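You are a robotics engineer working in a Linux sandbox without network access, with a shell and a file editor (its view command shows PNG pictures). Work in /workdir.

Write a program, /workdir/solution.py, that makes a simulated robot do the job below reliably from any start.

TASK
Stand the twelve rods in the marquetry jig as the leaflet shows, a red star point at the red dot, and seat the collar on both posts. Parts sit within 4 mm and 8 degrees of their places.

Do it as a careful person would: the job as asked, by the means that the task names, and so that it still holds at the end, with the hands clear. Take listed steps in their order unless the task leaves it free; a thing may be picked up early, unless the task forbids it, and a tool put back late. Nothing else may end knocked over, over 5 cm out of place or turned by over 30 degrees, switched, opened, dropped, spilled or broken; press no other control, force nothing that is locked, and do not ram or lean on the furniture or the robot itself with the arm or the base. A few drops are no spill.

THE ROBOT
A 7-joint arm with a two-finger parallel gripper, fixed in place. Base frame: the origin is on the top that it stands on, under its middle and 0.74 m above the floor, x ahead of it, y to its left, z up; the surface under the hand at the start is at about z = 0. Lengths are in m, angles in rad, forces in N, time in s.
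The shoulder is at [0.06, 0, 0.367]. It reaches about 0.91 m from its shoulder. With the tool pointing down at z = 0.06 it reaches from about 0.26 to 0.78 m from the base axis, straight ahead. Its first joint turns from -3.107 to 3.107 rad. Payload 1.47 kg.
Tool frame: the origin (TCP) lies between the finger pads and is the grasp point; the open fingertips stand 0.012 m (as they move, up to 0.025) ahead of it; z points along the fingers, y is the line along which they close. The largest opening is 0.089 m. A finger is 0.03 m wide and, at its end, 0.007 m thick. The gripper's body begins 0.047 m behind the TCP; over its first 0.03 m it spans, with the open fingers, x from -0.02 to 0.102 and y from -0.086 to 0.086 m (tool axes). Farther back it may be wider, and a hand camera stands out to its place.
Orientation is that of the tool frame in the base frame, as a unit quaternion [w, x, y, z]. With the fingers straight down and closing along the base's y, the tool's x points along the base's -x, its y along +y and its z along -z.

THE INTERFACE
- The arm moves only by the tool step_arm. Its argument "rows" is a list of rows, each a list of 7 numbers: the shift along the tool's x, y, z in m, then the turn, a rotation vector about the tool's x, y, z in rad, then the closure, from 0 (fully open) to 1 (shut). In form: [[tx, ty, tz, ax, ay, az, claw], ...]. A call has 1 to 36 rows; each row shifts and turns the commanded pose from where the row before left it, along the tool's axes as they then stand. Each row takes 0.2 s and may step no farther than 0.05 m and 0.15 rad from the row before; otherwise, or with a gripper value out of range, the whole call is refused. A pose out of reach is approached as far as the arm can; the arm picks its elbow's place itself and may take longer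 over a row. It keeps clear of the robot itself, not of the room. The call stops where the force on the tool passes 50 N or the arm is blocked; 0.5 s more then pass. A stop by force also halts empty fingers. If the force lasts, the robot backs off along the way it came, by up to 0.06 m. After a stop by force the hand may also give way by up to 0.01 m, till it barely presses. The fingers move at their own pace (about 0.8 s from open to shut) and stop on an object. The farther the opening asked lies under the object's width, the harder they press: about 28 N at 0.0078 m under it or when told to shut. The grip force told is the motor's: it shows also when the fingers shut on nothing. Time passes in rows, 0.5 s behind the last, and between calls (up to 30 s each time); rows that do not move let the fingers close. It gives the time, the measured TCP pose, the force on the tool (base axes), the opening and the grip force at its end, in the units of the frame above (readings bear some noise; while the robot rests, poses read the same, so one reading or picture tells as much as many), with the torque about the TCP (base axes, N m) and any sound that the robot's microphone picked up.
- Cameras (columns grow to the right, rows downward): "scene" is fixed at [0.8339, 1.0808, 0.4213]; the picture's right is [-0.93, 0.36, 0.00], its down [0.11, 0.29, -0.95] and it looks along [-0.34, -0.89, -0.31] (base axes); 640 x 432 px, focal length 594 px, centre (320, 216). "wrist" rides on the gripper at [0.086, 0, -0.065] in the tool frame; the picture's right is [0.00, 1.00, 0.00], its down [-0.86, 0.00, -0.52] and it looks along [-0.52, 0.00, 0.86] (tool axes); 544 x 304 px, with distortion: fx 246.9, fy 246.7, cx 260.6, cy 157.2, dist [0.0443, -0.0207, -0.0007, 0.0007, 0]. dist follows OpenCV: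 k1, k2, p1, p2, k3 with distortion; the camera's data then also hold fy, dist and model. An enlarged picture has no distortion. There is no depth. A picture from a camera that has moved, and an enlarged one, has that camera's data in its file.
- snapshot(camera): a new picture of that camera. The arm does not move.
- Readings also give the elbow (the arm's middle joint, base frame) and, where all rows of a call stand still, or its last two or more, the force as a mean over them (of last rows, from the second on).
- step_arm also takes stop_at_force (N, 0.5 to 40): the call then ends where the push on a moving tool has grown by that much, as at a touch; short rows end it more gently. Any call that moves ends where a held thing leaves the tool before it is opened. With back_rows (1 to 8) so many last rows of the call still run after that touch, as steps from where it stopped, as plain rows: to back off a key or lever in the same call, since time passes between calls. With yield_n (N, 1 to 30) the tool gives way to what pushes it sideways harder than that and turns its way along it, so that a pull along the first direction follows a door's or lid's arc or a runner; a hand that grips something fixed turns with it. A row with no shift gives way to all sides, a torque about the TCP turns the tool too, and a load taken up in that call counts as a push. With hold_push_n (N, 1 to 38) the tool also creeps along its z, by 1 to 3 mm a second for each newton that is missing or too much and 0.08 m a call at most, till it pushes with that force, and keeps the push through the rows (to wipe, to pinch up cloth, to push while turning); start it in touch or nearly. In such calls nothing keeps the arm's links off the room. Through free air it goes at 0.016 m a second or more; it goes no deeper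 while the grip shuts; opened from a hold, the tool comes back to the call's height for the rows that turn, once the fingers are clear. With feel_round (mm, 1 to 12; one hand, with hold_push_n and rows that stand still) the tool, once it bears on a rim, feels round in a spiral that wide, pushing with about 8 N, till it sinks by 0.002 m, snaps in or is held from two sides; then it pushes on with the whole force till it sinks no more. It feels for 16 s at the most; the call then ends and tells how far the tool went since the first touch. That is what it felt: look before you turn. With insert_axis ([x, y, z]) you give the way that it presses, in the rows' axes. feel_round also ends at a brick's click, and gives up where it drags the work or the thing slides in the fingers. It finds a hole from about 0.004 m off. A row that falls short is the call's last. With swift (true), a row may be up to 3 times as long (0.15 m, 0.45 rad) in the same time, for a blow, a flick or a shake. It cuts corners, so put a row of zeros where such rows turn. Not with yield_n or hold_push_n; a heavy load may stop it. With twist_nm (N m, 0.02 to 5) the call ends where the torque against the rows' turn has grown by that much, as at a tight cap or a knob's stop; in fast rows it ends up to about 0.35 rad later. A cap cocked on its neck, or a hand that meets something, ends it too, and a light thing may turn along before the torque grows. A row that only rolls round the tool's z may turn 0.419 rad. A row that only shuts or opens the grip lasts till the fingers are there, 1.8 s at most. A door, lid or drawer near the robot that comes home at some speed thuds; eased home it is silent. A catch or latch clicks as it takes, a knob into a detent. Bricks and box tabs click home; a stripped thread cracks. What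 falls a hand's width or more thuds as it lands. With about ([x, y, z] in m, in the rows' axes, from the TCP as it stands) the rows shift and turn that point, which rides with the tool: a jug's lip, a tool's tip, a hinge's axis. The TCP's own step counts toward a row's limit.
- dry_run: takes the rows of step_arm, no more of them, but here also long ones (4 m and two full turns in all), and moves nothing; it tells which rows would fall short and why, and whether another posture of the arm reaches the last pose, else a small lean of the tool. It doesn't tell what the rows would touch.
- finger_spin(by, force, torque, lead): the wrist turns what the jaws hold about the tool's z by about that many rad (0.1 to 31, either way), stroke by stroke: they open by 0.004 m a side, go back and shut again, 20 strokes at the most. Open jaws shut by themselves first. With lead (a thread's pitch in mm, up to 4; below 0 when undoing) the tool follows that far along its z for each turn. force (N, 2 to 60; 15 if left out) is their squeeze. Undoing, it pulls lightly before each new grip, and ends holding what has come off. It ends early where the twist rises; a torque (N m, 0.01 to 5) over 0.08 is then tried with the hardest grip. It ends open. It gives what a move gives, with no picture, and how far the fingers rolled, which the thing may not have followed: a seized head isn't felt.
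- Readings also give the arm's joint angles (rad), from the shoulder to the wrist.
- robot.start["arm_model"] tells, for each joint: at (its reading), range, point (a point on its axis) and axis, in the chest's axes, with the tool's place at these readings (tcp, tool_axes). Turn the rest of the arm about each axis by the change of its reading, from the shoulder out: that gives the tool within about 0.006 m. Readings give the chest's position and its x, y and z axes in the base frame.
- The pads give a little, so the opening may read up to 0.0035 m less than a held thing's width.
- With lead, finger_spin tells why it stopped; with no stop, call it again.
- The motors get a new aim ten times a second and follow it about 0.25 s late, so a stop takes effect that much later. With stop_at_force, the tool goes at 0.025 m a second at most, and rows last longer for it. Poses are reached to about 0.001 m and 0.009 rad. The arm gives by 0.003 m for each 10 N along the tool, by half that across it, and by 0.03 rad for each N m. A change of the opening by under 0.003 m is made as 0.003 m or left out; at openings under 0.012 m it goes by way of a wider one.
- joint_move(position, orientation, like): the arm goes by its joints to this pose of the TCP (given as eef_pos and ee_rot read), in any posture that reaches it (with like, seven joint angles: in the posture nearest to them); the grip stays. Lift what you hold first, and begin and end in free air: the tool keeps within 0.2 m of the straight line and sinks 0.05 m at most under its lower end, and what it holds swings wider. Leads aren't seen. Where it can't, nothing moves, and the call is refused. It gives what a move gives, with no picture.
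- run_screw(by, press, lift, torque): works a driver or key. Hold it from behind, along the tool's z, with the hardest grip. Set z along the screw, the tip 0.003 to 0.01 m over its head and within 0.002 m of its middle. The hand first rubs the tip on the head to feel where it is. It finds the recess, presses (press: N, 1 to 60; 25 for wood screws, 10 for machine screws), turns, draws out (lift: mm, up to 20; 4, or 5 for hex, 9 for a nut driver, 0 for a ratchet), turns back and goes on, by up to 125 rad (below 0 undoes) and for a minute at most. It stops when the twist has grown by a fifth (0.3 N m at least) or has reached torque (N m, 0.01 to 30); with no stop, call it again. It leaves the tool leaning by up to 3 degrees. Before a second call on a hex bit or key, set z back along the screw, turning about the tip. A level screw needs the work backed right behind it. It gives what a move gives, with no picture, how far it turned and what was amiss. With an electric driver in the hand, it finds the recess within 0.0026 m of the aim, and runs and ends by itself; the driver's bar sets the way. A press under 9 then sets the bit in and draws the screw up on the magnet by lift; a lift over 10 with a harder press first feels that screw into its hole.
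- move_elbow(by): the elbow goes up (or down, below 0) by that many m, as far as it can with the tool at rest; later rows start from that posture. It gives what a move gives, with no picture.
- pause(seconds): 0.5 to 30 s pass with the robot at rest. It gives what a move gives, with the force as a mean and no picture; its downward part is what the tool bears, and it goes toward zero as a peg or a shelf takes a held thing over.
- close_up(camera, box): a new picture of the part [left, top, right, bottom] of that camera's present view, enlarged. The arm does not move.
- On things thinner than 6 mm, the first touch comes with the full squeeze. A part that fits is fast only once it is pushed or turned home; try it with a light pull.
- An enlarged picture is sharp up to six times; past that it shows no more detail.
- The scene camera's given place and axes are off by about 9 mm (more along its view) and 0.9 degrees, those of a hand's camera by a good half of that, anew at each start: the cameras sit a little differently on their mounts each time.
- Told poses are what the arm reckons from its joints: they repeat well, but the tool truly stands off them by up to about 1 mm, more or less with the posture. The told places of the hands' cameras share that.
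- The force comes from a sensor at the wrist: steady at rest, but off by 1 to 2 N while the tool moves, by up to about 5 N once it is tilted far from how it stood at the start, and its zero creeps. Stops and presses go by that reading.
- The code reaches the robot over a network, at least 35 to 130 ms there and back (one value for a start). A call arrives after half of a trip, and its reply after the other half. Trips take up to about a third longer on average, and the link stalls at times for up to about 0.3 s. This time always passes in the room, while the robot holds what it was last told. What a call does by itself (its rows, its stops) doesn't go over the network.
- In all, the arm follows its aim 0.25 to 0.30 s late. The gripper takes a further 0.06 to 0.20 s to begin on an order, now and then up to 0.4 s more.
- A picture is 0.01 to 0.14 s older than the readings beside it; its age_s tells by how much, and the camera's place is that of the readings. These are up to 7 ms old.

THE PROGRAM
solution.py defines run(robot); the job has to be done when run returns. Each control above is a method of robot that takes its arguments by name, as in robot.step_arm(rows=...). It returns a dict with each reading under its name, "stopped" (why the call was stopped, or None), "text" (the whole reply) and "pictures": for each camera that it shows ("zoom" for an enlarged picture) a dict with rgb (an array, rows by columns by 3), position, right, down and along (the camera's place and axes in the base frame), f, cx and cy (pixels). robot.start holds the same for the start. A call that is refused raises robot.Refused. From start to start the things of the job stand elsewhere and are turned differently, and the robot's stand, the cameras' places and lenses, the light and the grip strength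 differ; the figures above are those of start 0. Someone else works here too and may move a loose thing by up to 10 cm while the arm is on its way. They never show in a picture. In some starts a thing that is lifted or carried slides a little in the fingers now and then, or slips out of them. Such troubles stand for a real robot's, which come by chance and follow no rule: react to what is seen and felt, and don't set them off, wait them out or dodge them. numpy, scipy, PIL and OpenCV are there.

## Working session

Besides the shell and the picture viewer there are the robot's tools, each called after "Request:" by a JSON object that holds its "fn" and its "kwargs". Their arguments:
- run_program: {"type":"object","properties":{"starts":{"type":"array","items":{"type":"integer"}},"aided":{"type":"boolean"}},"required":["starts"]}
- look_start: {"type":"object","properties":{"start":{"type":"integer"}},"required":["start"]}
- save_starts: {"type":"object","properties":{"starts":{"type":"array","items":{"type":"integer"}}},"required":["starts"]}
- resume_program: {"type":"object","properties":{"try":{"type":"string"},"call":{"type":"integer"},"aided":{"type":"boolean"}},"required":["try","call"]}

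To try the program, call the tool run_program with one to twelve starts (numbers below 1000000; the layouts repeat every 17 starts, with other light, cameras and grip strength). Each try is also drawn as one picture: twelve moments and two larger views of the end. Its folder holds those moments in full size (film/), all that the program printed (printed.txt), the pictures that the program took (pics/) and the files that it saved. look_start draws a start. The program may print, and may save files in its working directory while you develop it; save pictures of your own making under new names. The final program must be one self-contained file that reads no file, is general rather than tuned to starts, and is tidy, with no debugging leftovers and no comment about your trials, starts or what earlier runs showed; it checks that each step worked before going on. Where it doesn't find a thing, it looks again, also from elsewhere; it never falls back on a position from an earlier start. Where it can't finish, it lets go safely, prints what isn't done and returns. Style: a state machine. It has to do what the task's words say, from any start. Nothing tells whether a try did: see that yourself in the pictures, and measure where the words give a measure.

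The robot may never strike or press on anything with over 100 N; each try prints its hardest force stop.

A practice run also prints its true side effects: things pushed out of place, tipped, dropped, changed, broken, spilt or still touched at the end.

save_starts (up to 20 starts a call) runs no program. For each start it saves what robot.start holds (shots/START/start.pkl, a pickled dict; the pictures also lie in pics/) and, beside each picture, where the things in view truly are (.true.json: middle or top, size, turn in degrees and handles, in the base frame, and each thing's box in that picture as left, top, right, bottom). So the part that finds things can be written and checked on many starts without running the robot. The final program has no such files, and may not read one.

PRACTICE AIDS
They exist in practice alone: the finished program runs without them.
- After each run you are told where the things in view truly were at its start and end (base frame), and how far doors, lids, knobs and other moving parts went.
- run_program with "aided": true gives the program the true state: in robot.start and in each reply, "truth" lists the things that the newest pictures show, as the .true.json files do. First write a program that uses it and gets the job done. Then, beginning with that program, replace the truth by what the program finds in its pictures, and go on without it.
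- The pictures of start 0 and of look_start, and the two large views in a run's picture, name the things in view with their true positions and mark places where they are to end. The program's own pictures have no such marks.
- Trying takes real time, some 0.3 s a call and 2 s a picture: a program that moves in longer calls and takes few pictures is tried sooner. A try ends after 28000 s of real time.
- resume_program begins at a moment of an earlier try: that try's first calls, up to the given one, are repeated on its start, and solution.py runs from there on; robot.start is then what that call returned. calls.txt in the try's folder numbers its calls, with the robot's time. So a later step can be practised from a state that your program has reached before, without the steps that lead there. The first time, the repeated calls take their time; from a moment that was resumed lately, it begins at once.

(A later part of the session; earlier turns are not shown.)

View /workdir/dev/z.png

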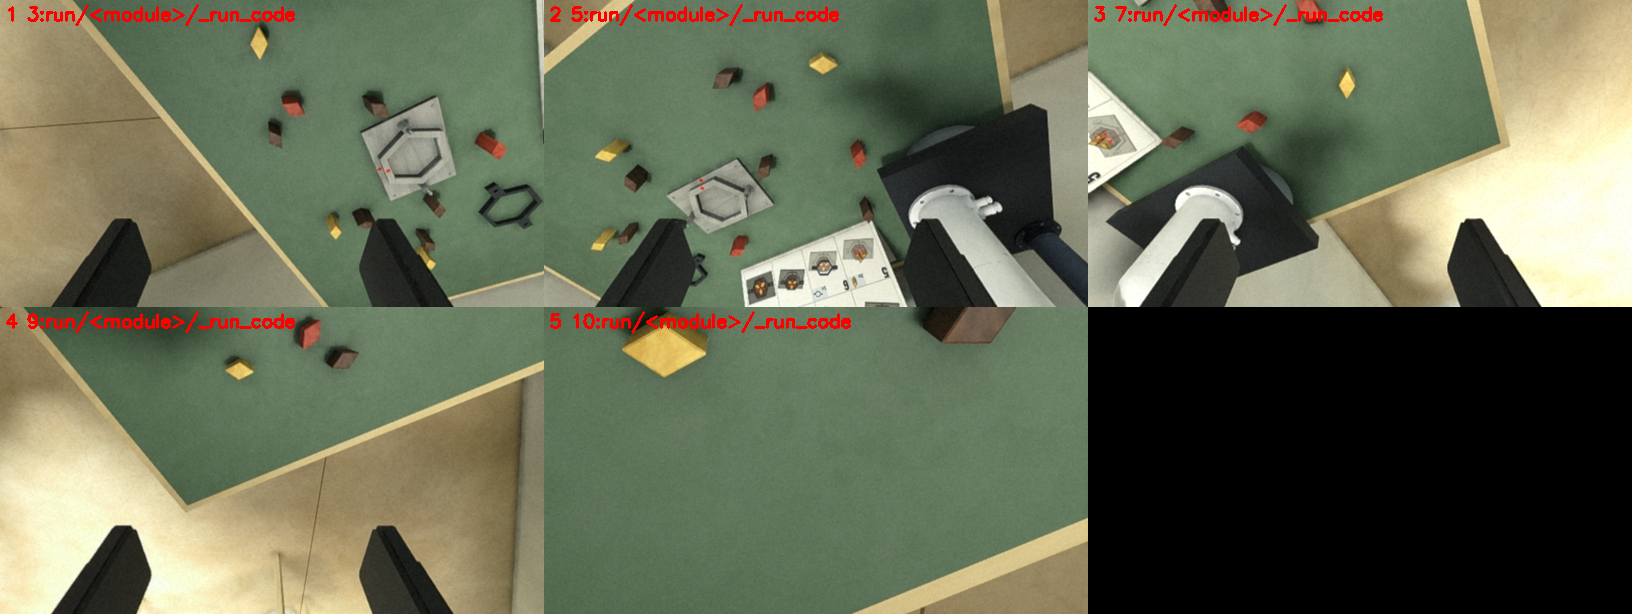

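```bash
cd /workdir; ls; ls src dev runs
```

```text
dev
pics
runs
shots
solution.py
src
start0
dev:
ba0.py
bp.py
col.py
debug.py
e1.py
e2.py
e3.py
e4.py
e5.py
e6.py
e7.py
edgeba.py
fitjig.py
grid.py
k1.py
kin.py
leaf.py
lib0.py
mont.py
q.py
scene_a.png
scene_b.png
scene_c.png
tab.py
wrist_all.png
z.png
z2.png

runs:
002_start0
003_start0
004_start0
005_start0
006_start0
006_start13
007_start0
008_start0
009_start15

src:
10_base.py
30_arm.py
```

```bash
cd /workdir; cat src/10_base.py src/30_arm.py; cat dev/debug.py
```

```text
"""Assemble the marquetry block: twelve rhombic rods into the jig, then the collar.

The hand camera is calibrated on the jig, every part is found by fitting its known
shape to the pictures, and a state machine picks, places and checks one part at a time.
"""
from dataclasses import dataclass

import cv2
import numpy as np
from scipy.ndimage import map_coordinates, maximum_filter
from scipy.spatial.transform import Rotation

MM = 1e-3
DEG = np.pi / 180


class Trouble(Exception):
    """A step did not go as planned."""


# ---------------------------------------------------------------- frames

def frame(position=(0, 0, 0), turn=(0, 0, 0)):
    """A 4x4 pose from a position and a rotation vector."""
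    pose = np.eye(4)
    pose[:3, :3] = Rotation.from_rotvec(np.array(turn, float)).as_matrix()
    pose[:3, 3] = position
    return pose


def flat(x, y, yaw=0.0, z=0.0):
    return frame((x, y, z), (0, 0, yaw))


def raised(pose, by):
    return frame((0, 0, by)) @ pose


def inverse(pose):
    return np.linalg.inv(pose)


def carry(pose, points):
    """Points of a frame in its parent's axes; a stack of poses gives a stack of point sets."""
    return points @ np.swapaxes(pose[..., :3, :3], -1, -2) + pose[..., None, :3, 3]


def turn_of(pose):
    return Rotation.from_matrix(pose[..., :3, :3]).as_rotvec()


def yaw_of(pose):
    return np.arctan2(pose[1, 0], pose[0, 0])


def tilt_of(pose):
    """The angle between the frame's z and the vertical, whichever way up it is."""
    return np.arccos(min(1.0, abs(pose[2, 2])))


def wrap(angle, period=2 * np.pi):
    return (angle + period / 2) % period - period / 2


def heading(angle):
    return np.array([np.cos(angle), np.sin(angle), 0.0])


def apart(a, b):
    """The level distance between two poses."""
    return np.linalg.norm(a[:2, 3] - b[:2, 3])


def blend(a, b, share):
    """The pose that lies a share of the straight way from a to b."""
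    pose = a @ frame(turn=share * turn_of(inverse(a) @ b))
    pose[:3, 3] = a[:3, 3] + share * (b[:3, 3] - a[:3, 3])
    return pose


def hand_down(position, yaw, pitch=0.0):
    """A tool pose with the fingers down and the camera toward yaw; pitch swings the fingers that way."""
    return frame(position, (0, 0, yaw)) @ frame(turn=(np.pi, 0, 0)) @ frame(turn=(0, pitch, 0))


# ---------------------------------------------------------------- the arm

class Kinematics:
    """Forward and inverse kinematics, for many postures at once."""

    def __init__(self, start):
        model = start["arm_model"]
        axes, origin = np.array(start["chest axes"]).T, np.array(start["chest position"])
        self.zero = np.array(model["at"])
        self.low, self.high = np.array(model["range"]).T
        self.points = np.array(model["point"]) @ axes.T + origin
        self.axes = np.array(model["axis"]) @ axes.T
        self.axes /= np.linalg.norm(self.axes, axis=1, keepdims=True)
        self.tool = np.eye(4)
        self.tool[:3, :3] = Rotation.from_matrix(axes @ np.array(model["tool_axes"]).T).as_matrix()
        self.tool[:3, 3] = axes @ model["tcp"] + origin
        self.shoulder = self.points[0]
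        self.cross = np.array([np.cross(np.eye(3), axis) for axis in self.axes])

    def forward(self, postures):
        """Tool poses, and a point on each joint's axis with that axis."""
        angles = np.atleast_2d(postures) - self.zero
        pose = np.tile(np.eye(4), (len(angles), 1, 1))
        points, axes = [], []
        for point, axis, cross, angle in zip(self.points, self.axes, self.cross, angles.T):
            points.append(pose[:, :3, :3] @ point + pose[:, :3, 3])
            axes.append(pose[:, :3, :3] @ axis)
            step = np.tile(np.eye(4), (len(angles), 1, 1))
            step[:, :3, :3] += (np.sin(angle)[:, None, None] * cross
                                + (1 - np.cos(angle))[:, None, None] * (cross @ cross))
            step[:, :3, 3] = point - step[:, :3, :3] @ point
            pose = pose @ step
        return pose @ self.tool, np.stack(points, 1), np.stack(axes, 1)

    def azimuth(self, position):
        offset = position[..., :2] - self.shoulder[:2]
        return np.arctan2(offset[..., 1], offset[..., 0])

    def radius(self, position):
        return np.linalg.norm(position[..., :2] - self.shoulder[:2], axis=-1)

    def solve(self, poses, seeds=None):
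        """Elbow-up postures for the poses, and which of them are within reach."""
        poses = np.reshape(poses, (-1, 4, 4))
        if seeds is None:
            azimuth = self.azimuth(poses[:, :3, 3] - 0.2 * poses[:, :3, 2])
            q = np.tile([0, 0.3, 0, 2.0, 0, np.pi - 2.3, 0], (len(poses), 1))
            q[:, 0] = azimuth
            q[:, 6] = wrap(azimuth - np.arctan2(poses[:, 1, 1], poses[:, 0, 1]) - np.pi / 2)
        else:
            q = np.broadcast_to(seeds, (len(poses), 7)).copy()
        for step in range(45):
            tool, points, axes = self.forward(q)
            miss = np.c_[poses[:, :3, 3] - tool[:, :3, 3],
                         0.3 * turn_of(poses[:, :3, :3] @ np.swapaxes(tool[:, :3, :3], 1, 2))]
            slope = np.concatenate([np.cross(axes, tool[:, None, :3, 3] - points), 0.3 * axes], 2)
            upright = np.array([0, 0, 1, 0, 0.15, 0, 0]) * (2e-3 if step < 30 else 0)
            normal = slope @ np.swapaxes(slope, 1, 2) + np.diag(upright + (1e-3 if step < 30 else 1e-4))
            change = np.linalg.solve(normal, slope @ miss[..., None] - (upright * q)[..., None])[..., 0]
            q = q + change / np.maximum(1, np.abs(change).max(1, keepdims=True) / 0.4)
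            if seeds is None:
                q[:, 6] = wrap(q[:, 6])
            q[:, 3] = np.maximum(q[:, 3], STRETCHED)
        reached = np.linalg.norm(miss, axis=1) < 0.5 * MM
        return q, reached & np.all((q > self.low + 0.08) & (q < self.high - 0.08), axis=1)


class Arm:
    """The robot's controls, with the commanded pose and the newest readings kept at hand."""

    def __init__(self, robot):
        self.robot = robot
        self.kinematics = Kinematics(robot.start)
        self.reading = robot.start
        self.aim = self.pose
        self.closure = 0.0

    @property
    def pose(self):
        w, x, y, z = self.reading["ee_rot"]
        return frame(self.reading["eef_pos"], Rotation.from_quat([x, y, z, w]).as_rotvec())

    @property
    def posture(self):
        return np.array(self.reading["joint angles"])

    @property
    def gap(self):
        return self.reading["finger_gap"]

    def _take(self, reading, aim):
        self.reading = reading
        short = np.linalg.norm(self.pose[:3, 3] - aim[:3, 3]) > 4 * MM
        self.aim = self.pose if reading["stopped"] else aim
        return not (reading["stopped"] or short)

    def slide(self, pose, step=0.02, force=None):
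        """Move the tool straight to a pose; tell whether it got there."""
        start = self.aim
        count = int(np.ceil(max(np.linalg.norm(pose[:3, 3] - start[:3, 3]) / step,
                                np.linalg.norm(turn_of(inverse(start) @ pose)) / 0.1, 1)))
        path = [blend(start, pose, i / count) for i in range(count + 1)]
        guard = {} if force is None else {"stop_at_force": force}
        for first in range(0, count, 36):
            part = path[first:first + 37]
            moves = [inverse(a) @ b for a, b in zip(part, part[1:])]
            rows = [[*move[:3, 3].tolist(), *turn_of(move).tolist(), self.closure] for move in moves]
            if not self._take(self.robot.step_arm(rows=rows, **guard), part[-1]):
                return False
        return True

    def swing(self, pose, posture):
        """Move by the joints to a pose, in the given posture; tell whether it got there."""
        x, y, z, w = Rotation.from_matrix(pose[:3, :3]).as_quat().tolist()
        try:
            reading = self.robot.joint_move(position=pose[:3, 3].tolist(), orientation=[w, x, y, z],
                                            like=posture.tolist())
        except self.robot.Refused:
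            return False
        return self._take(reading, pose)

    def set_gap(self, gap):
        self.closure = float(np.clip(1 - gap / FULL_GAP, 0, 1))
        self._take(self.robot.step_arm(rows=[[0, 0, 0, 0, 0, 0, self.closure]]), self.aim)

    def wait(self, seconds):
        self.reading = self.robot.pause(seconds=seconds)



# ---- development only: record pictures and truth
import pickle as _pickle, time as _time, traceback as _tb
_LOG = []
class _Spy:
    def __init__(s, robot):
        s._r = robot; s.start = robot.start; s.Refused = robot.Refused; s.last = robot.start; s.n = 0; s.truth = robot.start.get('truth')
        _LOG.append(dict(tag='start', start={k: v for k, v in robot.start.items() if k != 'pictures'}, pic=robot.start['pictures'].get('scene')))
    def __getattr__(s, name):
        def call(**k):
            s.n += 1
            try:
                r = getattr(s._r, name)(**k)
            except s.Refused as e:
                print(f'   [{s.n}] {name} refused: {e}'); raise
            if 'eef_pos' in r: s.last = r
            if r.get('truth'): s.truth = r['truth']
            if r.get('stopped'): print(f'   [{s.n}] {name} stopped: {r["stopped"][:110]} F {r.get("contact_force")}')
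            for key in r:
                if 'sound' in key or 'heard' in key: print(f'   [{s.n}] {key}: {r[key]}')
            for cam, pic in r.get('pictures', {}).items():
                import sys
                f = sys._getframe(1); names = []
                while f and len(names) < 5:
                    names.append(f.f_code.co_name); f = f.f_back
                _LOG.append(dict(tag=f'{s.n}:' + '/'.join(names[1:4]), n=s.n, pic=pic, truth=r.get('truth'), last={k: v for k, v in s.last.items() if k not in ('pictures', 'truth', 'text', 'arm_model')}))
            return r
        return call
_run = run
def run(robot):
    global SPY
    SPY = _Spy(robot); t = _time.time(); c = _time.process_time()
    try:
        _run(SPY)
    except Exception:
        print(_tb.format_exc())
    finally:
        _pickle.dump(_LOG, open('log.pkl', 'wb'))
        print(f'real {_time.time() - t:.0f} s, cpu {_time.process_time() - c:.0f} s')
```

```bash
cd /workdir; cat dev/edgeba.py dev/fitjig.py dev/e7.py dev/mont.py
```

```text
import pickle,numpy as np,cv2,sys
from scipy.optimize import least_squares
from scipy.spatial.transform import Rotation as Rot
from scipy.ndimage import map_coordinates, gaussian_filter
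def cam(l,c,d=None):
    p=l['pic'];A=np.array([p['right'],p['down'],p['along']]).T
    C=p['position']+A@c[:3];A=A@Rot.from_rotvec(c[3:6]).as_matrix()
    if d is not None:
        C=C+d[:3];A=Rot.from_rotvec(d[3:]).as_matrix()@A
    return C,A,p['f'],p['cx'],p['cy']
def proj(K,P):
    v=(P-K[0])@K[1]
    return np.stack([K[3]+K[2]*v[:,0]/v[:,2],K[4]+K[2]*v[:,1]/v[:,2]],1)
def prism(poly,z0,z1):
    poly=np.array(poly);e=np.roll(poly,-1,0)-poly
    n=np.c_[e[:,1],-e[:,0]];n/=np.linalg.norm(n,axis=1)[:,None]
    n*=np.sign(((poly-poly.mean(0))*n).sum(1))[:,None]
    return np.vstack([np.c_[n,np.zeros(len(n)),(n*poly).sum(1)],[0,0,1,z1],[0,0,-1,-z0]])
def hidden(P,C,solids,eps=3e-4):
    h=np.zeros(len(P),bool);D=C-P
    for S in solids:
        num=S[:,3]-eps-P@S[:,:3].T;den=D@S[:,:3].T
        t=num/np.where(abs(den)<1e-12,1e-12,den)
        lo=np.where(den<0,t,0).max(1).clip(0);hi=np.where(den>=0,t,1).min(1)
        h|=lo<hi
    return h
def hexa(ap): return np.array([[np.cos(k*np.pi/3),np.sin(k*np.pi/3)] for k in range(6)])*ap/np.cos(np.pi/6)
def loop(poly,z,n=12,m=0.1):
    P=[];T=[]
    for a,b in zip(poly,np.roll(poly,-1,0)):
        for t in np.linspace(m,1-m,n):
            P.append([*(a+(b-a)*t),z]);T.append([*(b-a)/np.linalg.norm(b-a),0])
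    return np.array(P),np.array(T)
def seg(a,b,n=8,m=0.1):
    a=np.array(a,float);b=np.array(b,float)
    return a+np.linspace(m,1-m,n)[:,None]*(b-a),np.tile((b-a)/np.linalg.norm(b-a),(n,1))
def circ(x,y,z,r,n=12):
    a=np.arange(n)*2*np.pi/n
    return np.c_[x+r*np.cos(a),y+r*np.sin(a),np.full(n,z)],np.c_[-np.sin(a),np.cos(a),np.zeros(n)]
def ngon(x,y,r,n=12): return circ(x,y,0,r,n)[0][:,:2]
def ring(ai,ao,z0,z1):
    i,o=hexa(ai),hexa(ao)
    return [prism([i[k],o[k],o[(k+1)%6],i[(k+1)%6]],z0,z1) for k in range(6)]
def search(img,u,n,w):
    s=np.arange(-w-1,w+1.01,0.5);t=np.c_[-n[:,1],n[:,0]]
    prof=0
    for k in(-2,-1,0,1,2):
        q=u[:,None]+s[None,:,None]*n[:,None]+k*t[:,None]
        prof=prof+np.stack([map_coordinates(img[...,c],[q[...,1],q[...,0]],order=1,mode='nearest') for c in range(3)],-1)/5
    g=np.linalg.norm(prof[:,2:]-prof[:,:-2],axis=2);s=s[1:-1]
    i=g[:,1:-1].argmax(1)+1;r=np.arange(len(u))
    a,b,c=g[r,i-1],g[r,i],g[r,i+1]
    ok=(b>=a)&(b>=c)
    return s[i]+0.25*(a-c)/np.minimum(a-2*b+c,-1e-6),b*ok
def fit(L,idx,model,x0,free,ws=(5,3,2,2,2),pv=(0.0004,0.0008),thr=4,out='dev/z.png',off=0.0):
    names=list(x0);x=dict(x0);D={i:np.zeros(6) for i in idx}
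    imgs={i:gaussian_filter(L[i]['pic']['rgb'].astype(float),(0.6,0.6,0)) for i in idx}
    def cv(x): return np.array([x[k] for k in('cx','cy','cz','rx','ry','rz')])
    def world(x):
        parts,sol=model(x);R=Rot.from_rotvec([0,0,x['yaw']]).as_matrix();o=np.array([x['X'],x['Y'],x['Z']])
        return np.vstack([p[0] for p in parts.values()]),np.vstack([p[1] for p in parts.values()]),sol,R,o,np.concatenate([[k]*len(p[0]) for k,p in parts.items()])
    for w in ws:
        P,T,sol,R,o,lab=world(x);M=[]
        for i in idx:
            K=cam(L[i],cv(x),D[i]);u=proj(K,P@R.T+o)+off;t=proj(K,(P+1e-4*T)@R.T+o)+off-u;t/=np.linalg.norm(t,axis=1)[:,None];n=np.c_[t[:,1],-t[:,0]]
            H,W=imgs[i].shape[:2]
            v=~hidden(P,R.T@(K[0]-o),sol)&(u[:,0]>4)&(u[:,0]<W-5)&(u[:,1]>4)&(u[:,1]<H-5)
            j=np.flatnonzero(v);s,g=search(imgs[i],u[j],n[j],w);k=g>thr
            M.append((j[k],u[j[k]]+s[k,None]*n[j[k]],n[j[k]]))
        def res(v):
            y=dict(x);y.update(zip(free,v));P,T,sol,R,o,_=world(y);Pw=P@R.T+o;d=v[len(free):].reshape(-1,6)
            return np.concatenate([((proj(cam(L[i],cv(y),d[a]),Pw[j])+off-q)*n).sum(1) for a,(i,(j,q,n)) in enumerate(zip(idx,M))]+[(d/np.repeat(pv,3)).ravel()*0.4])
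        s=least_squares(res,np.r_[[x[k] for k in free],np.concatenate([D[i] for i in idx])],loss='cauchy',f_scale=0.5,x_scale=0.001,max_nfev=25)
        x.update(zip(free,s.x));D={i:s.x[len(free)+6*a:][:6] for a,i in enumerate(idx)}
        print(w,'median',np.median(abs(s.fun)).round(3),len(s.fun))
    print({k:round(float(x[k])*(1 if k=="yaw" else 1e3),3 if k=="yaw" else 2) for k in free})
    labs=np.concatenate([lab[j] for j,_,_ in M]);f=s.fun[:len(labs)]
    print({str(k):(int((labs==k).sum()),round(float(np.median(f[labs==k])),2),round(float(np.median(abs(f[labs==k]))),2)) for k in set(labs)})
    print("view sd",np.round(np.std(list(D.values()),0)*1e3,2))
    P,T,sol,R,o,lab=world(x);ims=[]
    for i in idx:
        K=cam(L[i],cv(x),D[i]);u=proj(K,P@R.T+o)+off;v=~hidden(P,R.T@(K[0]-o),sol)
        im=cv2.resize(((L[i]['pic']['rgb'][...,::-1]/255.)**0.7*255).astype(np.uint8),None,fx=2,fy=2,interpolation=cv2.INTER_CUBIC)
        for q in u[v]: cv2.circle(im,(int(round(q[0]*2+.5)),int(round(q[1]*2+.5))),1,(255,0,0),-1)
        ims.append(im)
    return x,ims
import sys;sys.path.insert(0,'dev')
from edgeba import *
L=pickle.load(open('runs/003_start0/log.pkl','rb'))
x0=dict(cx=.0099,cy=-.00045,cz=-.0019,rx=-.010,ry=.004,rz=-.0036,X=.5053,Y=.13125,Z=0,yaw=.785,zp=.0113,zw=.028,zc=.026,ai=.0487,ac=.0503,ao=.0635,d1=.057,d2=.0693,rd=.005,sx=.0922,sy=.0622,rs=.003,px=.084,lx=.1044,ly=.0747,zs=.038,rp=.008,zf=.012,zd=.028,zd2=.012,zsc=.012)
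def model(x):
    g=type('g',(),x);rect=np.array([[1,1],[-1,1],[-1,-1],[1,-1]])*[g.lx,g.ly]
    p=dict(it=loop(hexa(g.ai),g.zc),ib=loop(hexa(g.ai),g.zf),ot=loop(hexa(g.ao),g.zw),pl=loop(rect,g.zp,16),d1=circ(0,g.d1,g.zd,g.rd),d2=circ(0,g.d2,g.zd2,g.rd))
    for a in(1,-1):
        p[f'sh{a}']=circ(a*g.px,0,g.zs,g.rp,16)
        for b in(1,-1): p[f's{a}{b}']=circ(a*g.sx,b*g.sy,g.zsc,g.rs)
    sol=ring(g.ai,g.ao,0,g.zc)+ring(g.ac,g.ao,0,g.zw)+[prism(ngon(a*g.px,0,g.rp),0,g.zs) for a in(1,-1)]+[prism(ngon(a*g.px,0,.004),0,.054) for a in(1,-1)]
    return p,sol
for off in (0,-0.5):
  x,ims=fit(L,[1,3,4,5,6,7,8,9],model,x0,[k for k in x0 if k not in('Z','ac')],ws=(4,3,2,2),off=off)
c={k:x[k] for k in('cx','cy','cz','rx','ry','rz')}
def rod(x):
    g=type('g',(),x)
    def rh(w,t): 
        a=w/np.sin(np.pi/3);Lg=a*np.sqrt(3)/2
        return np.array([[Lg,0],[0,a/2],[-Lg,0],[0,-a/2]])
    r=rh(g.w,0)
    p=dict(top=loop(r,g.zt,16),inn=loop(rh(g.w2,0),g.z2,16),bot=loop(r,g.zb,16))
    for k in(0,2): p[f'a{k}']=seg([g.tip*(1-k),0,0],[g.tip*(1-k),0,.05],16)
    for k in(1,3): p[f'o{k}']=seg([0,g.ob*(2-k),0],[0,g.ob*(2-k),.05],16)
    return p,[prism(rh(g.w-0.001,0),0,g.zt)]
r0=dict(c,X=.399,Y=-.107,Z=0,yaw=np.radians(-146),w=.0235,zt=.049,w2=.021,z2=.05,zb=0.0005,tip=.0225,ob=.0135)
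x,ims=fit(L,[13,14,15],rod,r0,[k for k in r0 if k not in c and k!='Z'],ws=(10,6,3,2,2),off=-0.5,thr=3)
cv2.imwrite('dev/z.png',np.hstack([i[:,350:800] for i in ims]))
def collar(x):
    g=type('g',(),x)
    p=dict(it=loop(hexa(g.ai),g.zt),ot=loop(hexa(g.ao),g.zt),ib=loop(hexa(g.ai2),g.zb),ob=loop(hexa(g.ao),0))
    sol=ring(g.ai,g.ao,0,g.zt)
    for a in(1,-1):
        p[f'h{a}']=circ(a*g.px,0,g.zk,g.rh)
        for b in(1,-1): p[f's{a}{b}']=seg([a*.065,b*g.tw,g.zk],[a*g.lx,b*g.tw,g.zk],12)
        p[f'e{a}']=seg([a*g.lx,g.tw,g.zk],[a*g.lx,-g.tw,g.zk])
        sol.append(prism([[a*.06,g.tw],[a*g.lx,g.tw],[a*g.lx,-g.tw],[a*.06,-g.tw]],0,g.zk))
    return p,sol
r0=dict(c,X=.461,Y=-.212,Z=0,yaw=np.radians(-124),ai=.049,ai2=.049,ao=.058,zt=.013,zb=0.001,px=.084,rh=.0045,tw=.0125,lx=.1,zk=.013)
x,ims=fit(L,[10,11,12],collar,r0,[k for k in r0 if k not in c and k!='Z'],ws=(6,4,3,2,2),off=-0.5,thr=3)
cv2.imwrite('dev/z2.png',np.vstack(ims[:2]))
STRETCHED = 0.55
FULL_GAP = 0.089
def run(robot):
    arm = Arm(robot); kin = arm.kinematics
    p = arm.pose[:3, 3].copy(); p[2] = 0.42
    arm.slide(raised(arm.pose, 0.42 - arm.pose[2, 3]), step=0.04)
    az = kin.azimuth(p); sign = np.sign(arm.posture[6])
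    for s in (2.4, 0.8, -0.8, -2.4):
        pose = hand_down(p, az - s * sign); q, ok = kin.solve(pose)
        print(np.round(q[0], 2), ok, arm.swing(pose, q[0]), np.round(arm.posture, 2))
        robot.close_up(camera='wrist', box=[0, 0, 544, 304])
    robot.close_up(camera='wrist', box=[200, 50, 380, 150])
import pickle,cv2,numpy as np,sys
L=pickle.load(open(sys.argv[1],'rb'));idx=eval(sys.argv[2]) if len(sys.argv)>2 else range(len(L));nc=int(sys.argv[3]) if len(sys.argv)>3 else 3
ims=[]
for i in idx:
    l=L[i];im=cv2.resize(np.ascontiguousarray(l['pic']['rgb'][...,::-1]),(544,307),interpolation=cv2.INTER_AREA);cv2.putText(im,f"{i} {l['tag']}",(5,20),0,0.6,(0,0,255),2);ims.append(im)
while len(ims)%nc: ims.append(ims[0]*0)
cv2.imwrite('dev/z.png',np.vstack([np.hstack(ims[i:i+nc]) for i in range(0,len(ims),nc)]))
```

View /workdir/start0/pics/000_scene.png

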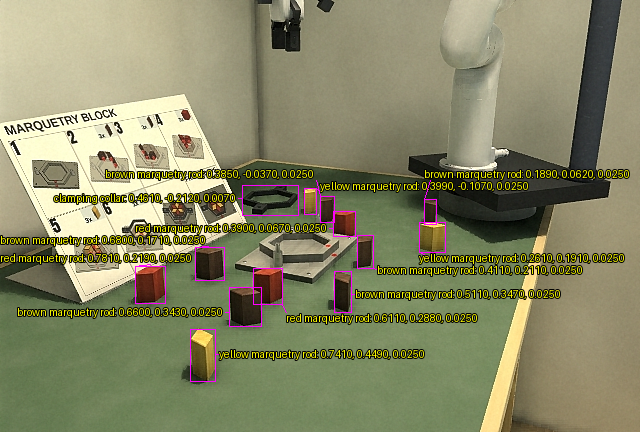

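```bash
cd /workdir; python3 dev/mont.py runs/009_start15/log.pkl "[0,1,2,3,4,5]" 2; cat dev/tab.py; ls shots/0 shots/0/pics; cat shots/0/pics/000_scene.true.json | head -50
```

```text
import json,pickle,numpy as np
for i in range(17):
    d=pickle.load(open(f'shots/{i}/start.pkl','rb'))
    t=json.load(open(f'shots/{i}/pics/000_scene.true.json'))['things']
    w=json.load(open(f'shots/{i}/pics/000_wrist.true.json'))['things']
    p=d['pictures']
    print(i,'eef',d['eef_pos'],'rot',np.round(d['ee_rot'],2),'scene',p['scene']['position'],p['scene']['f'],'wf',p['wrist']['f'],p['wrist']['cx'],p['wrist']['cy'],len(t),len(w))
    print('   ',' '.join(f"{x['name'][0]}({x['centre'][0]:.2f},{x['centre'][1]:.2f},{np.hypot(*x['centre'][:2]):.2f})" for x in t), set((tuple(x['size']),x['centre'][2]) for x in t))
shots/0:
pics
start.pkl

shots/0/pics:
000_scene.json
000_scene.png
000_scene.true.json
000_wrist.json
000_wrist.png
000_wrist.true.json
{"time_s": 0.0, "things": [{"name": "red marquetry rod", "centre": [0.611, 0.288, 0.025], "size": [0.045, 0.027, 0.05], "yaw": 178.0, "tilt": 0, "foot_top_z": [0.0, 0.05], "box": [253, 268, 282, 304]}, {"name": "yellow marquetry rod", "centre": [0.261, 0.191, 0.025], "size": [0.045, 0.027, 0.05], "yaw": 151.0, "tilt": 0, "foot_top_z": [0.0, 0.05], "box": [419, 222, 445, 252]}, {"name": "red marquetry rod", "centre": [0.781, 0.219, 0.025], "size": [0.045, 0.027, 0.05], "yaw": -160.0, "tilt": 0, "foot_top_z": [0.0, 0.05], "box": [135, 266, 165, 303]}, {"name": "yellow marquetry rod", "centre": [0.741, 0.449, 0.025], "size": [0.045, 0.027, 0.05], "yaw": -90.0, "tilt": 0, "foot_top_z": [0.0, 0.05], "box": [190, 329, 215, 381]}, {"name": "red marquetry rod", "centre": [0.39, 0.067, 0.025], "size": [0.045, 0.027, 0.05], "yaw": -8.0, "tilt": 0,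 "foot_top_z": [0.0, 0.05], "box": [333, 211, 355, 236]}, {"name": "yellow marquetry rod", "centre": [0.399, -0.107, 0.025], "size": [0.045, 0.027, 0.05], "yaw": -146.0, "tilt": 0, "foot_top_z": [0.0, 0.05], "box": [304, 188, 316, 214]}, {"name": "brown marquetry rod", "centre": [0.511, 0.347, 0.025], "size": [0.045, 0.027, 0.05], "yaw": -91.0, "tilt": 0, "foot_top_z": [0.0, 0.05], "box": [334, 271, 351, 312]}, {"name": "brown marquetry rod", "centre": [0.68, 0.171, 0.025], "size": [0.045, 0.027, 0.05], "yaw": 169.0, "tilt": 0, "foot_top_z": [0.0, 0.05], "box": [195, 247, 224, 280]}, {"name": "brown marquetry rod", "centre": [0.66, 0.343, 0.025], "size": [0.045, 0.027, 0.05], "yaw": -31.0, "tilt": 0, "foot_top_z": [0.0, 0.05], "box": [229, 287, 261, 326]}, {"name": "brown marquetry rod", "centre": [0.411, 0.211, 0.025], "size": [0.045, 0.027, 0.05], "yaw": -150.0, "tilt": 0, "foot_top_z": [0.0, 0.05], "box": [357, 235, 373, 268]}, {"name": "brown marquetry rod", "centre": [0.189, 0.062, 0.025], "size": [0.045, 0.027, 0.05], "yaw": -92.0, "tilt": 0, "foot_top_z": [0.0, 0.05], "box": [424, 199, 436, 224]}, {"name": "brown marquetry rod", "centre": [0.385, -0.037, 0.025], "size": [0.045, 0.027, 0.05], "yaw": -150.0, "tilt": 0, "foot_top_z": [0.0, 0.05], "box": [320, 196, 334, 222]}, {"name": "clamping collar", "centre": [0.461, -0.212, 0.007], "size": [0.2, 0.116, 0.013], "yaw": -124.0, "tilt": 0, "foot_top_z": [0.0, 0.013], "box": [242, 185, 298, 215]}]}
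```

View /workdir/dev/z.png

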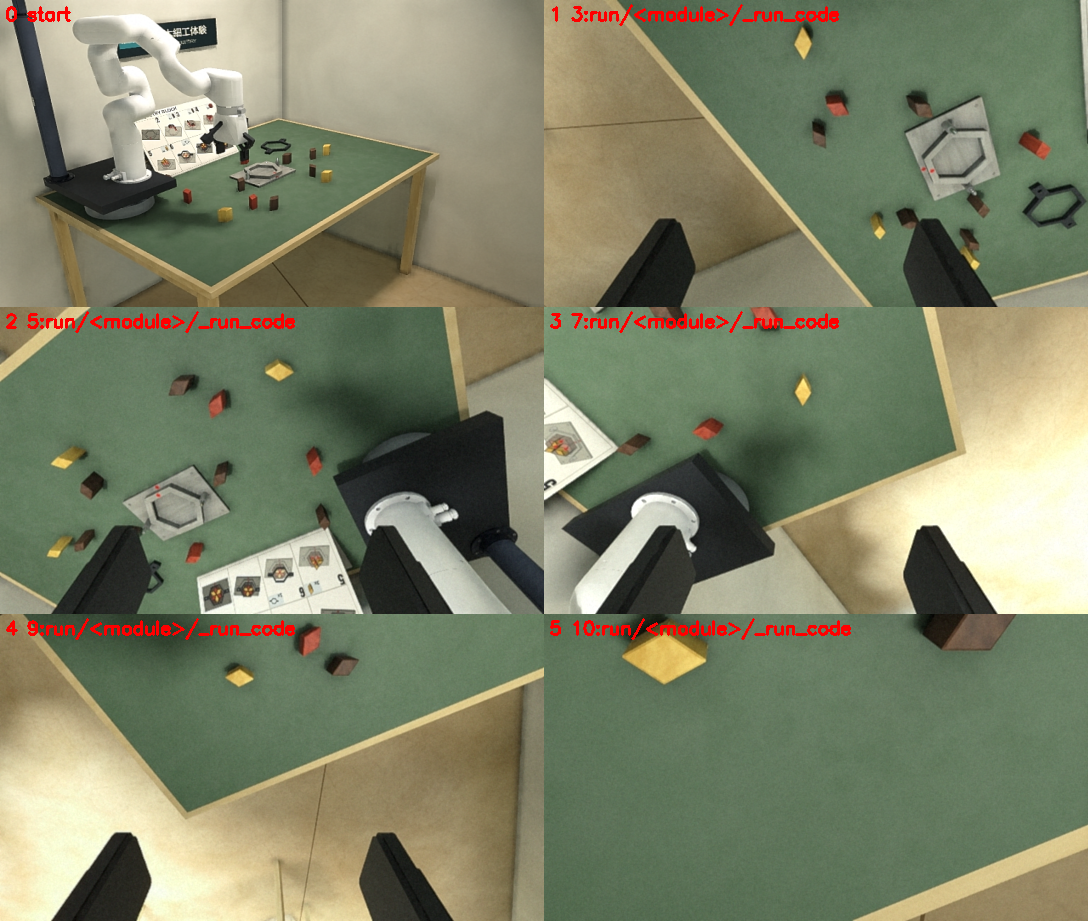

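```bash
cd /workdir; python3 - <<'E'
import json,pickle,numpy as np
for i in range(17):
    d=pickle.load(open(f'shots/{i}/start.pkl','rb'))
    t=json.load(open(f'shots/{i}/pics/000_scene.true.json'))['things']+json.load(open(f'shots/{i}/pics/000_wrist.true.json'))['things']
    o={x['name']:x for x in t if 'rod' not in x['name']}
    print(i,d['eef_pos'],np.round(d['joint angles'],1),[(k[:6],v['centre'],v['size'] if 'collar' not in k else '',v['yaw']) for k,v in o.items()])
print(d['arm_model']['range'])
E
cat dev/leaf.py | head -30
```

```text
0 [0.4303, -0.1703, 0.3626] [-1.  -0.3  0.5  2.2  0.1  1.2  2.6] [('clampi', [0.461, -0.212, 0.007], '', -124.0)]
1 [0.4349, -0.1573, 0.3227] [-1.1 -0.3  0.6  2.3  0.2  1.1  2.6] [('clampi', [0.397, -0.362, 0.007], '', -51.0), ('leafle', [0.708, -0.111, 0.133], [0.42, 0.193, 0.265], -136.0)]
2 [0.2536, -0.3119, 0.3436] [-1.1 -0.4  0.1  2.3  0.   1.2  2.1] [('clampi', [0.152, -0.457, 0.007], '', 153.0), ('leafle', [0.519, -0.542, 0.133], [0.42, 0.193, 0.265], 180.0)]
3 [0.3021, 0.2363, 0.26] [ 0.7 -0.4  0.1  2.6  0.   0.9 -2.4] [('clampi', [0.344, -0.181, 0.007], '', -136.0)]
4 [0.4615, -0.0431, 0.288] [ 1.5  1.  -1.9  2.3  1.   1.4  2.3] [('clampi', [0.367, -0.197, 0.007], '', -136.0), ('leafle', [0.709, -0.046, 0.133], [0.42, 0.193, 0.265], -132.0)]
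5 [-0.0628, 0.4537, 0.2758] [ 1.7  0.1  0.1  2.1 -0.   1.  -1.3] [('clampi', [0.489, 0.073, 0.007], '', -100.0)]
6 [0.2288, -0.3763, 0.3526] [-1.2 -0.2  0.1  2.2  0.   1.2  2. ] [('clampi', [0.764, -0.031, 0.007], '', 9.0)]
7 [0.4653, 0.1479, 0.3503] [ 1.8 -0.5 -1.2  2.1 -0.5  1.3 -2.4] [('clampi', [0.418, -0.214, 0.007], '', -128.0), ('leafle', [0.779, -0.046, 0.133], [0.42, 0.193, 0.265], -137.0)]
8 [0.3933, 0.1374, 0.2765] [ 1.3 -0.4 -0.8  2.5 -0.4  1.  -2.4] [('clampi', [0.362, -0.328, 0.007], '', -37.0)]
9 [0.4612, 0.038, 0.2624] [ 1.5 -0.6 -1.3  2.3 -0.7  1.1 -2.5] [('clampi', [0.393, -0.225, 0.007], '', -47.0), ('leafle', [0.671, -0.036, 0.133], [0.42, 0.193, 0.265], -135.0)]
10 [0.4628, -0.0077, 0.2675] [ 1.4 -0.7 -1.3  2.3 -0.7  1.1 -2.6] [('clampi', [0.146, -0.352, 0.007], '', 178.0)]
11 [0.3112, 0.4016, 0.3472] [ 0.9  0.   0.1  2.   0.   1.2 -2.1] [('clampi', [0.384, -0.198, 0.007], '', -142.0)]
12 [0.0269, 0.3898, 0.3238] [ 1.5 -0.3  0.1  2.3  0.   1.1 -1.5] [('clampi', [0.413, 0.031, 0.007], '', -90.0)]
13 [0.4146, -0.1941, 0.3511] [-1.  -0.3  0.4  2.2  0.1  1.2  2.5] [('clampi', [0.029, -0.421, 0.007], '', -173.0), ('leafle', [0.409, -0.555, 0.133], [0.42, 0.193, 0.265], 178.0)]
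14 [0.425, -0.1841, 0.3374] [-1.  -0.2  0.5  2.2  0.1  1.1  2.6] [('clampi', [0.398, -0.193, 0.007], '', -138.0), ('leafle', [0.703, -0.144, 0.133], [0.42, 0.193, 0.265], -137.0)]
15 [0.169, -0.3653, 0.2644] [-1.4 -0.2  0.1  2.5  0.   0.9  1.8] [('clampi', [0.779, -0.012, 0.007], '', 19.0)]
16 [0.3512, -0.3509, 0.2764] [-0.9  0.   0.   2.2  0.   1.   2.3] [('clampi', [0.051, -0.42, 0.007], '', 177.0), ('leafle', [0.3, -0.6, 0.133], [0.42, 0.193, 0.265], 179.0)]
[[-3.05433, 3.05433], [-2.02458, 2.05949], [-3.05433, 3.05433], [-0.05236, 3.15905], [-3.05433, 3.05433], [-1.65806, 3.10669], [-3.05433, 3.05433]]
import pickle,numpy as np,cv2
from scipy.spatial.transform import Rotation as Rot
np.set_printoptions(precision=4,suppress=True)
L=pickle.load(open('runs/007_start0/log.pkl','rb'))
c=np.array([9.9,-0.3,-1.9,-9.5,4.1,-4])*1e-3
def ray(i,u):
    p=L[i]['pic'];A=np.array([p['right'],p['down'],p['along']]).T
    x=cv2.undistortPoints(np.array([[[u[0],u[1]*304/307]]],float),np.array([[p['f'],0,p['cx']],[0,p['fy'],p['cy']],[0,0,1]]),p['dist'])[0,0]
    d=A@Rot.from_rotvec(c[3:]).as_matrix()@np.r_[x,1];return p['position']+A@c[:3],d/np.linalg.norm(d)
def tri(*o):
    M=0;b=0
    for i,u in o:
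        C,d=ray(i,u);N=np.eye(3)-np.outer(d,d);M=M+N;b=b+N@C
    return np.linalg.solve(M,b)
def atz(i,u,z):
    C,d=ray(i,u);return C+d*(z-C[2])/d[2]
R=Rot.from_rotvec([0,0,np.radians(-141)]).as_matrix();loc=lambda P:R.T@(P-[0.78,-0.003,0])
print(loc(tri((9,(218,69)),(10,(170,34)),(8,(277,121)))),loc(tri((9,(312,189)),(10,(257,197)))),loc(tri((9,(110,207)),(10,(1,108)),(8,(182,241)))),loc(atz(9,(271,295),.263)),loc(atz(8,(193,133),0)))
L=pickle.load(open('runs/009_start15/log.pkl','rb'))
for l in L[1:]:
    p=l['pic'];im=np.log(cv2.GaussianBlur(p['rgb'].astype(np.float32),(0,0),1.0)+4);a=im[...,0]-im[...,1];b=im[...,2]-im[...,1];g=(a<-0.1)&(b<-0.05)
    print(p['f'],p['cx'],p['cy'],p['rgb'].shape,np.median(a[g]),np.median(b[g]),np.median(p['rgb'][...,1][g]),p['rgb'].mean())
A,B=L[-2]['pic'],L[-1]['pic'];s=B['f']/A['f']
for off in(0,0.5):
    M=np.array([[1/s,0,A['cx']-off-(B['cx']-off)/s],[0,1/s,A['cy']-off-(B['cy']-off)/s]])
    a=cv2.warpAffine(A['rgb'].mean(2),M,(544,307),flags=cv2.INTER_CUBIC|cv2.WARP_INVERSE_MAP).astype(np.float32);b=cv2.GaussianBlur(B['rgb'].mean(2),(0,0),2).astype(np.float32)
    print(off,cv2.findTransformECC(a,b,np.eye(2,3,dtype=np.float32),cv2.MOTION_TRANSLATION)[1][:,2])
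```

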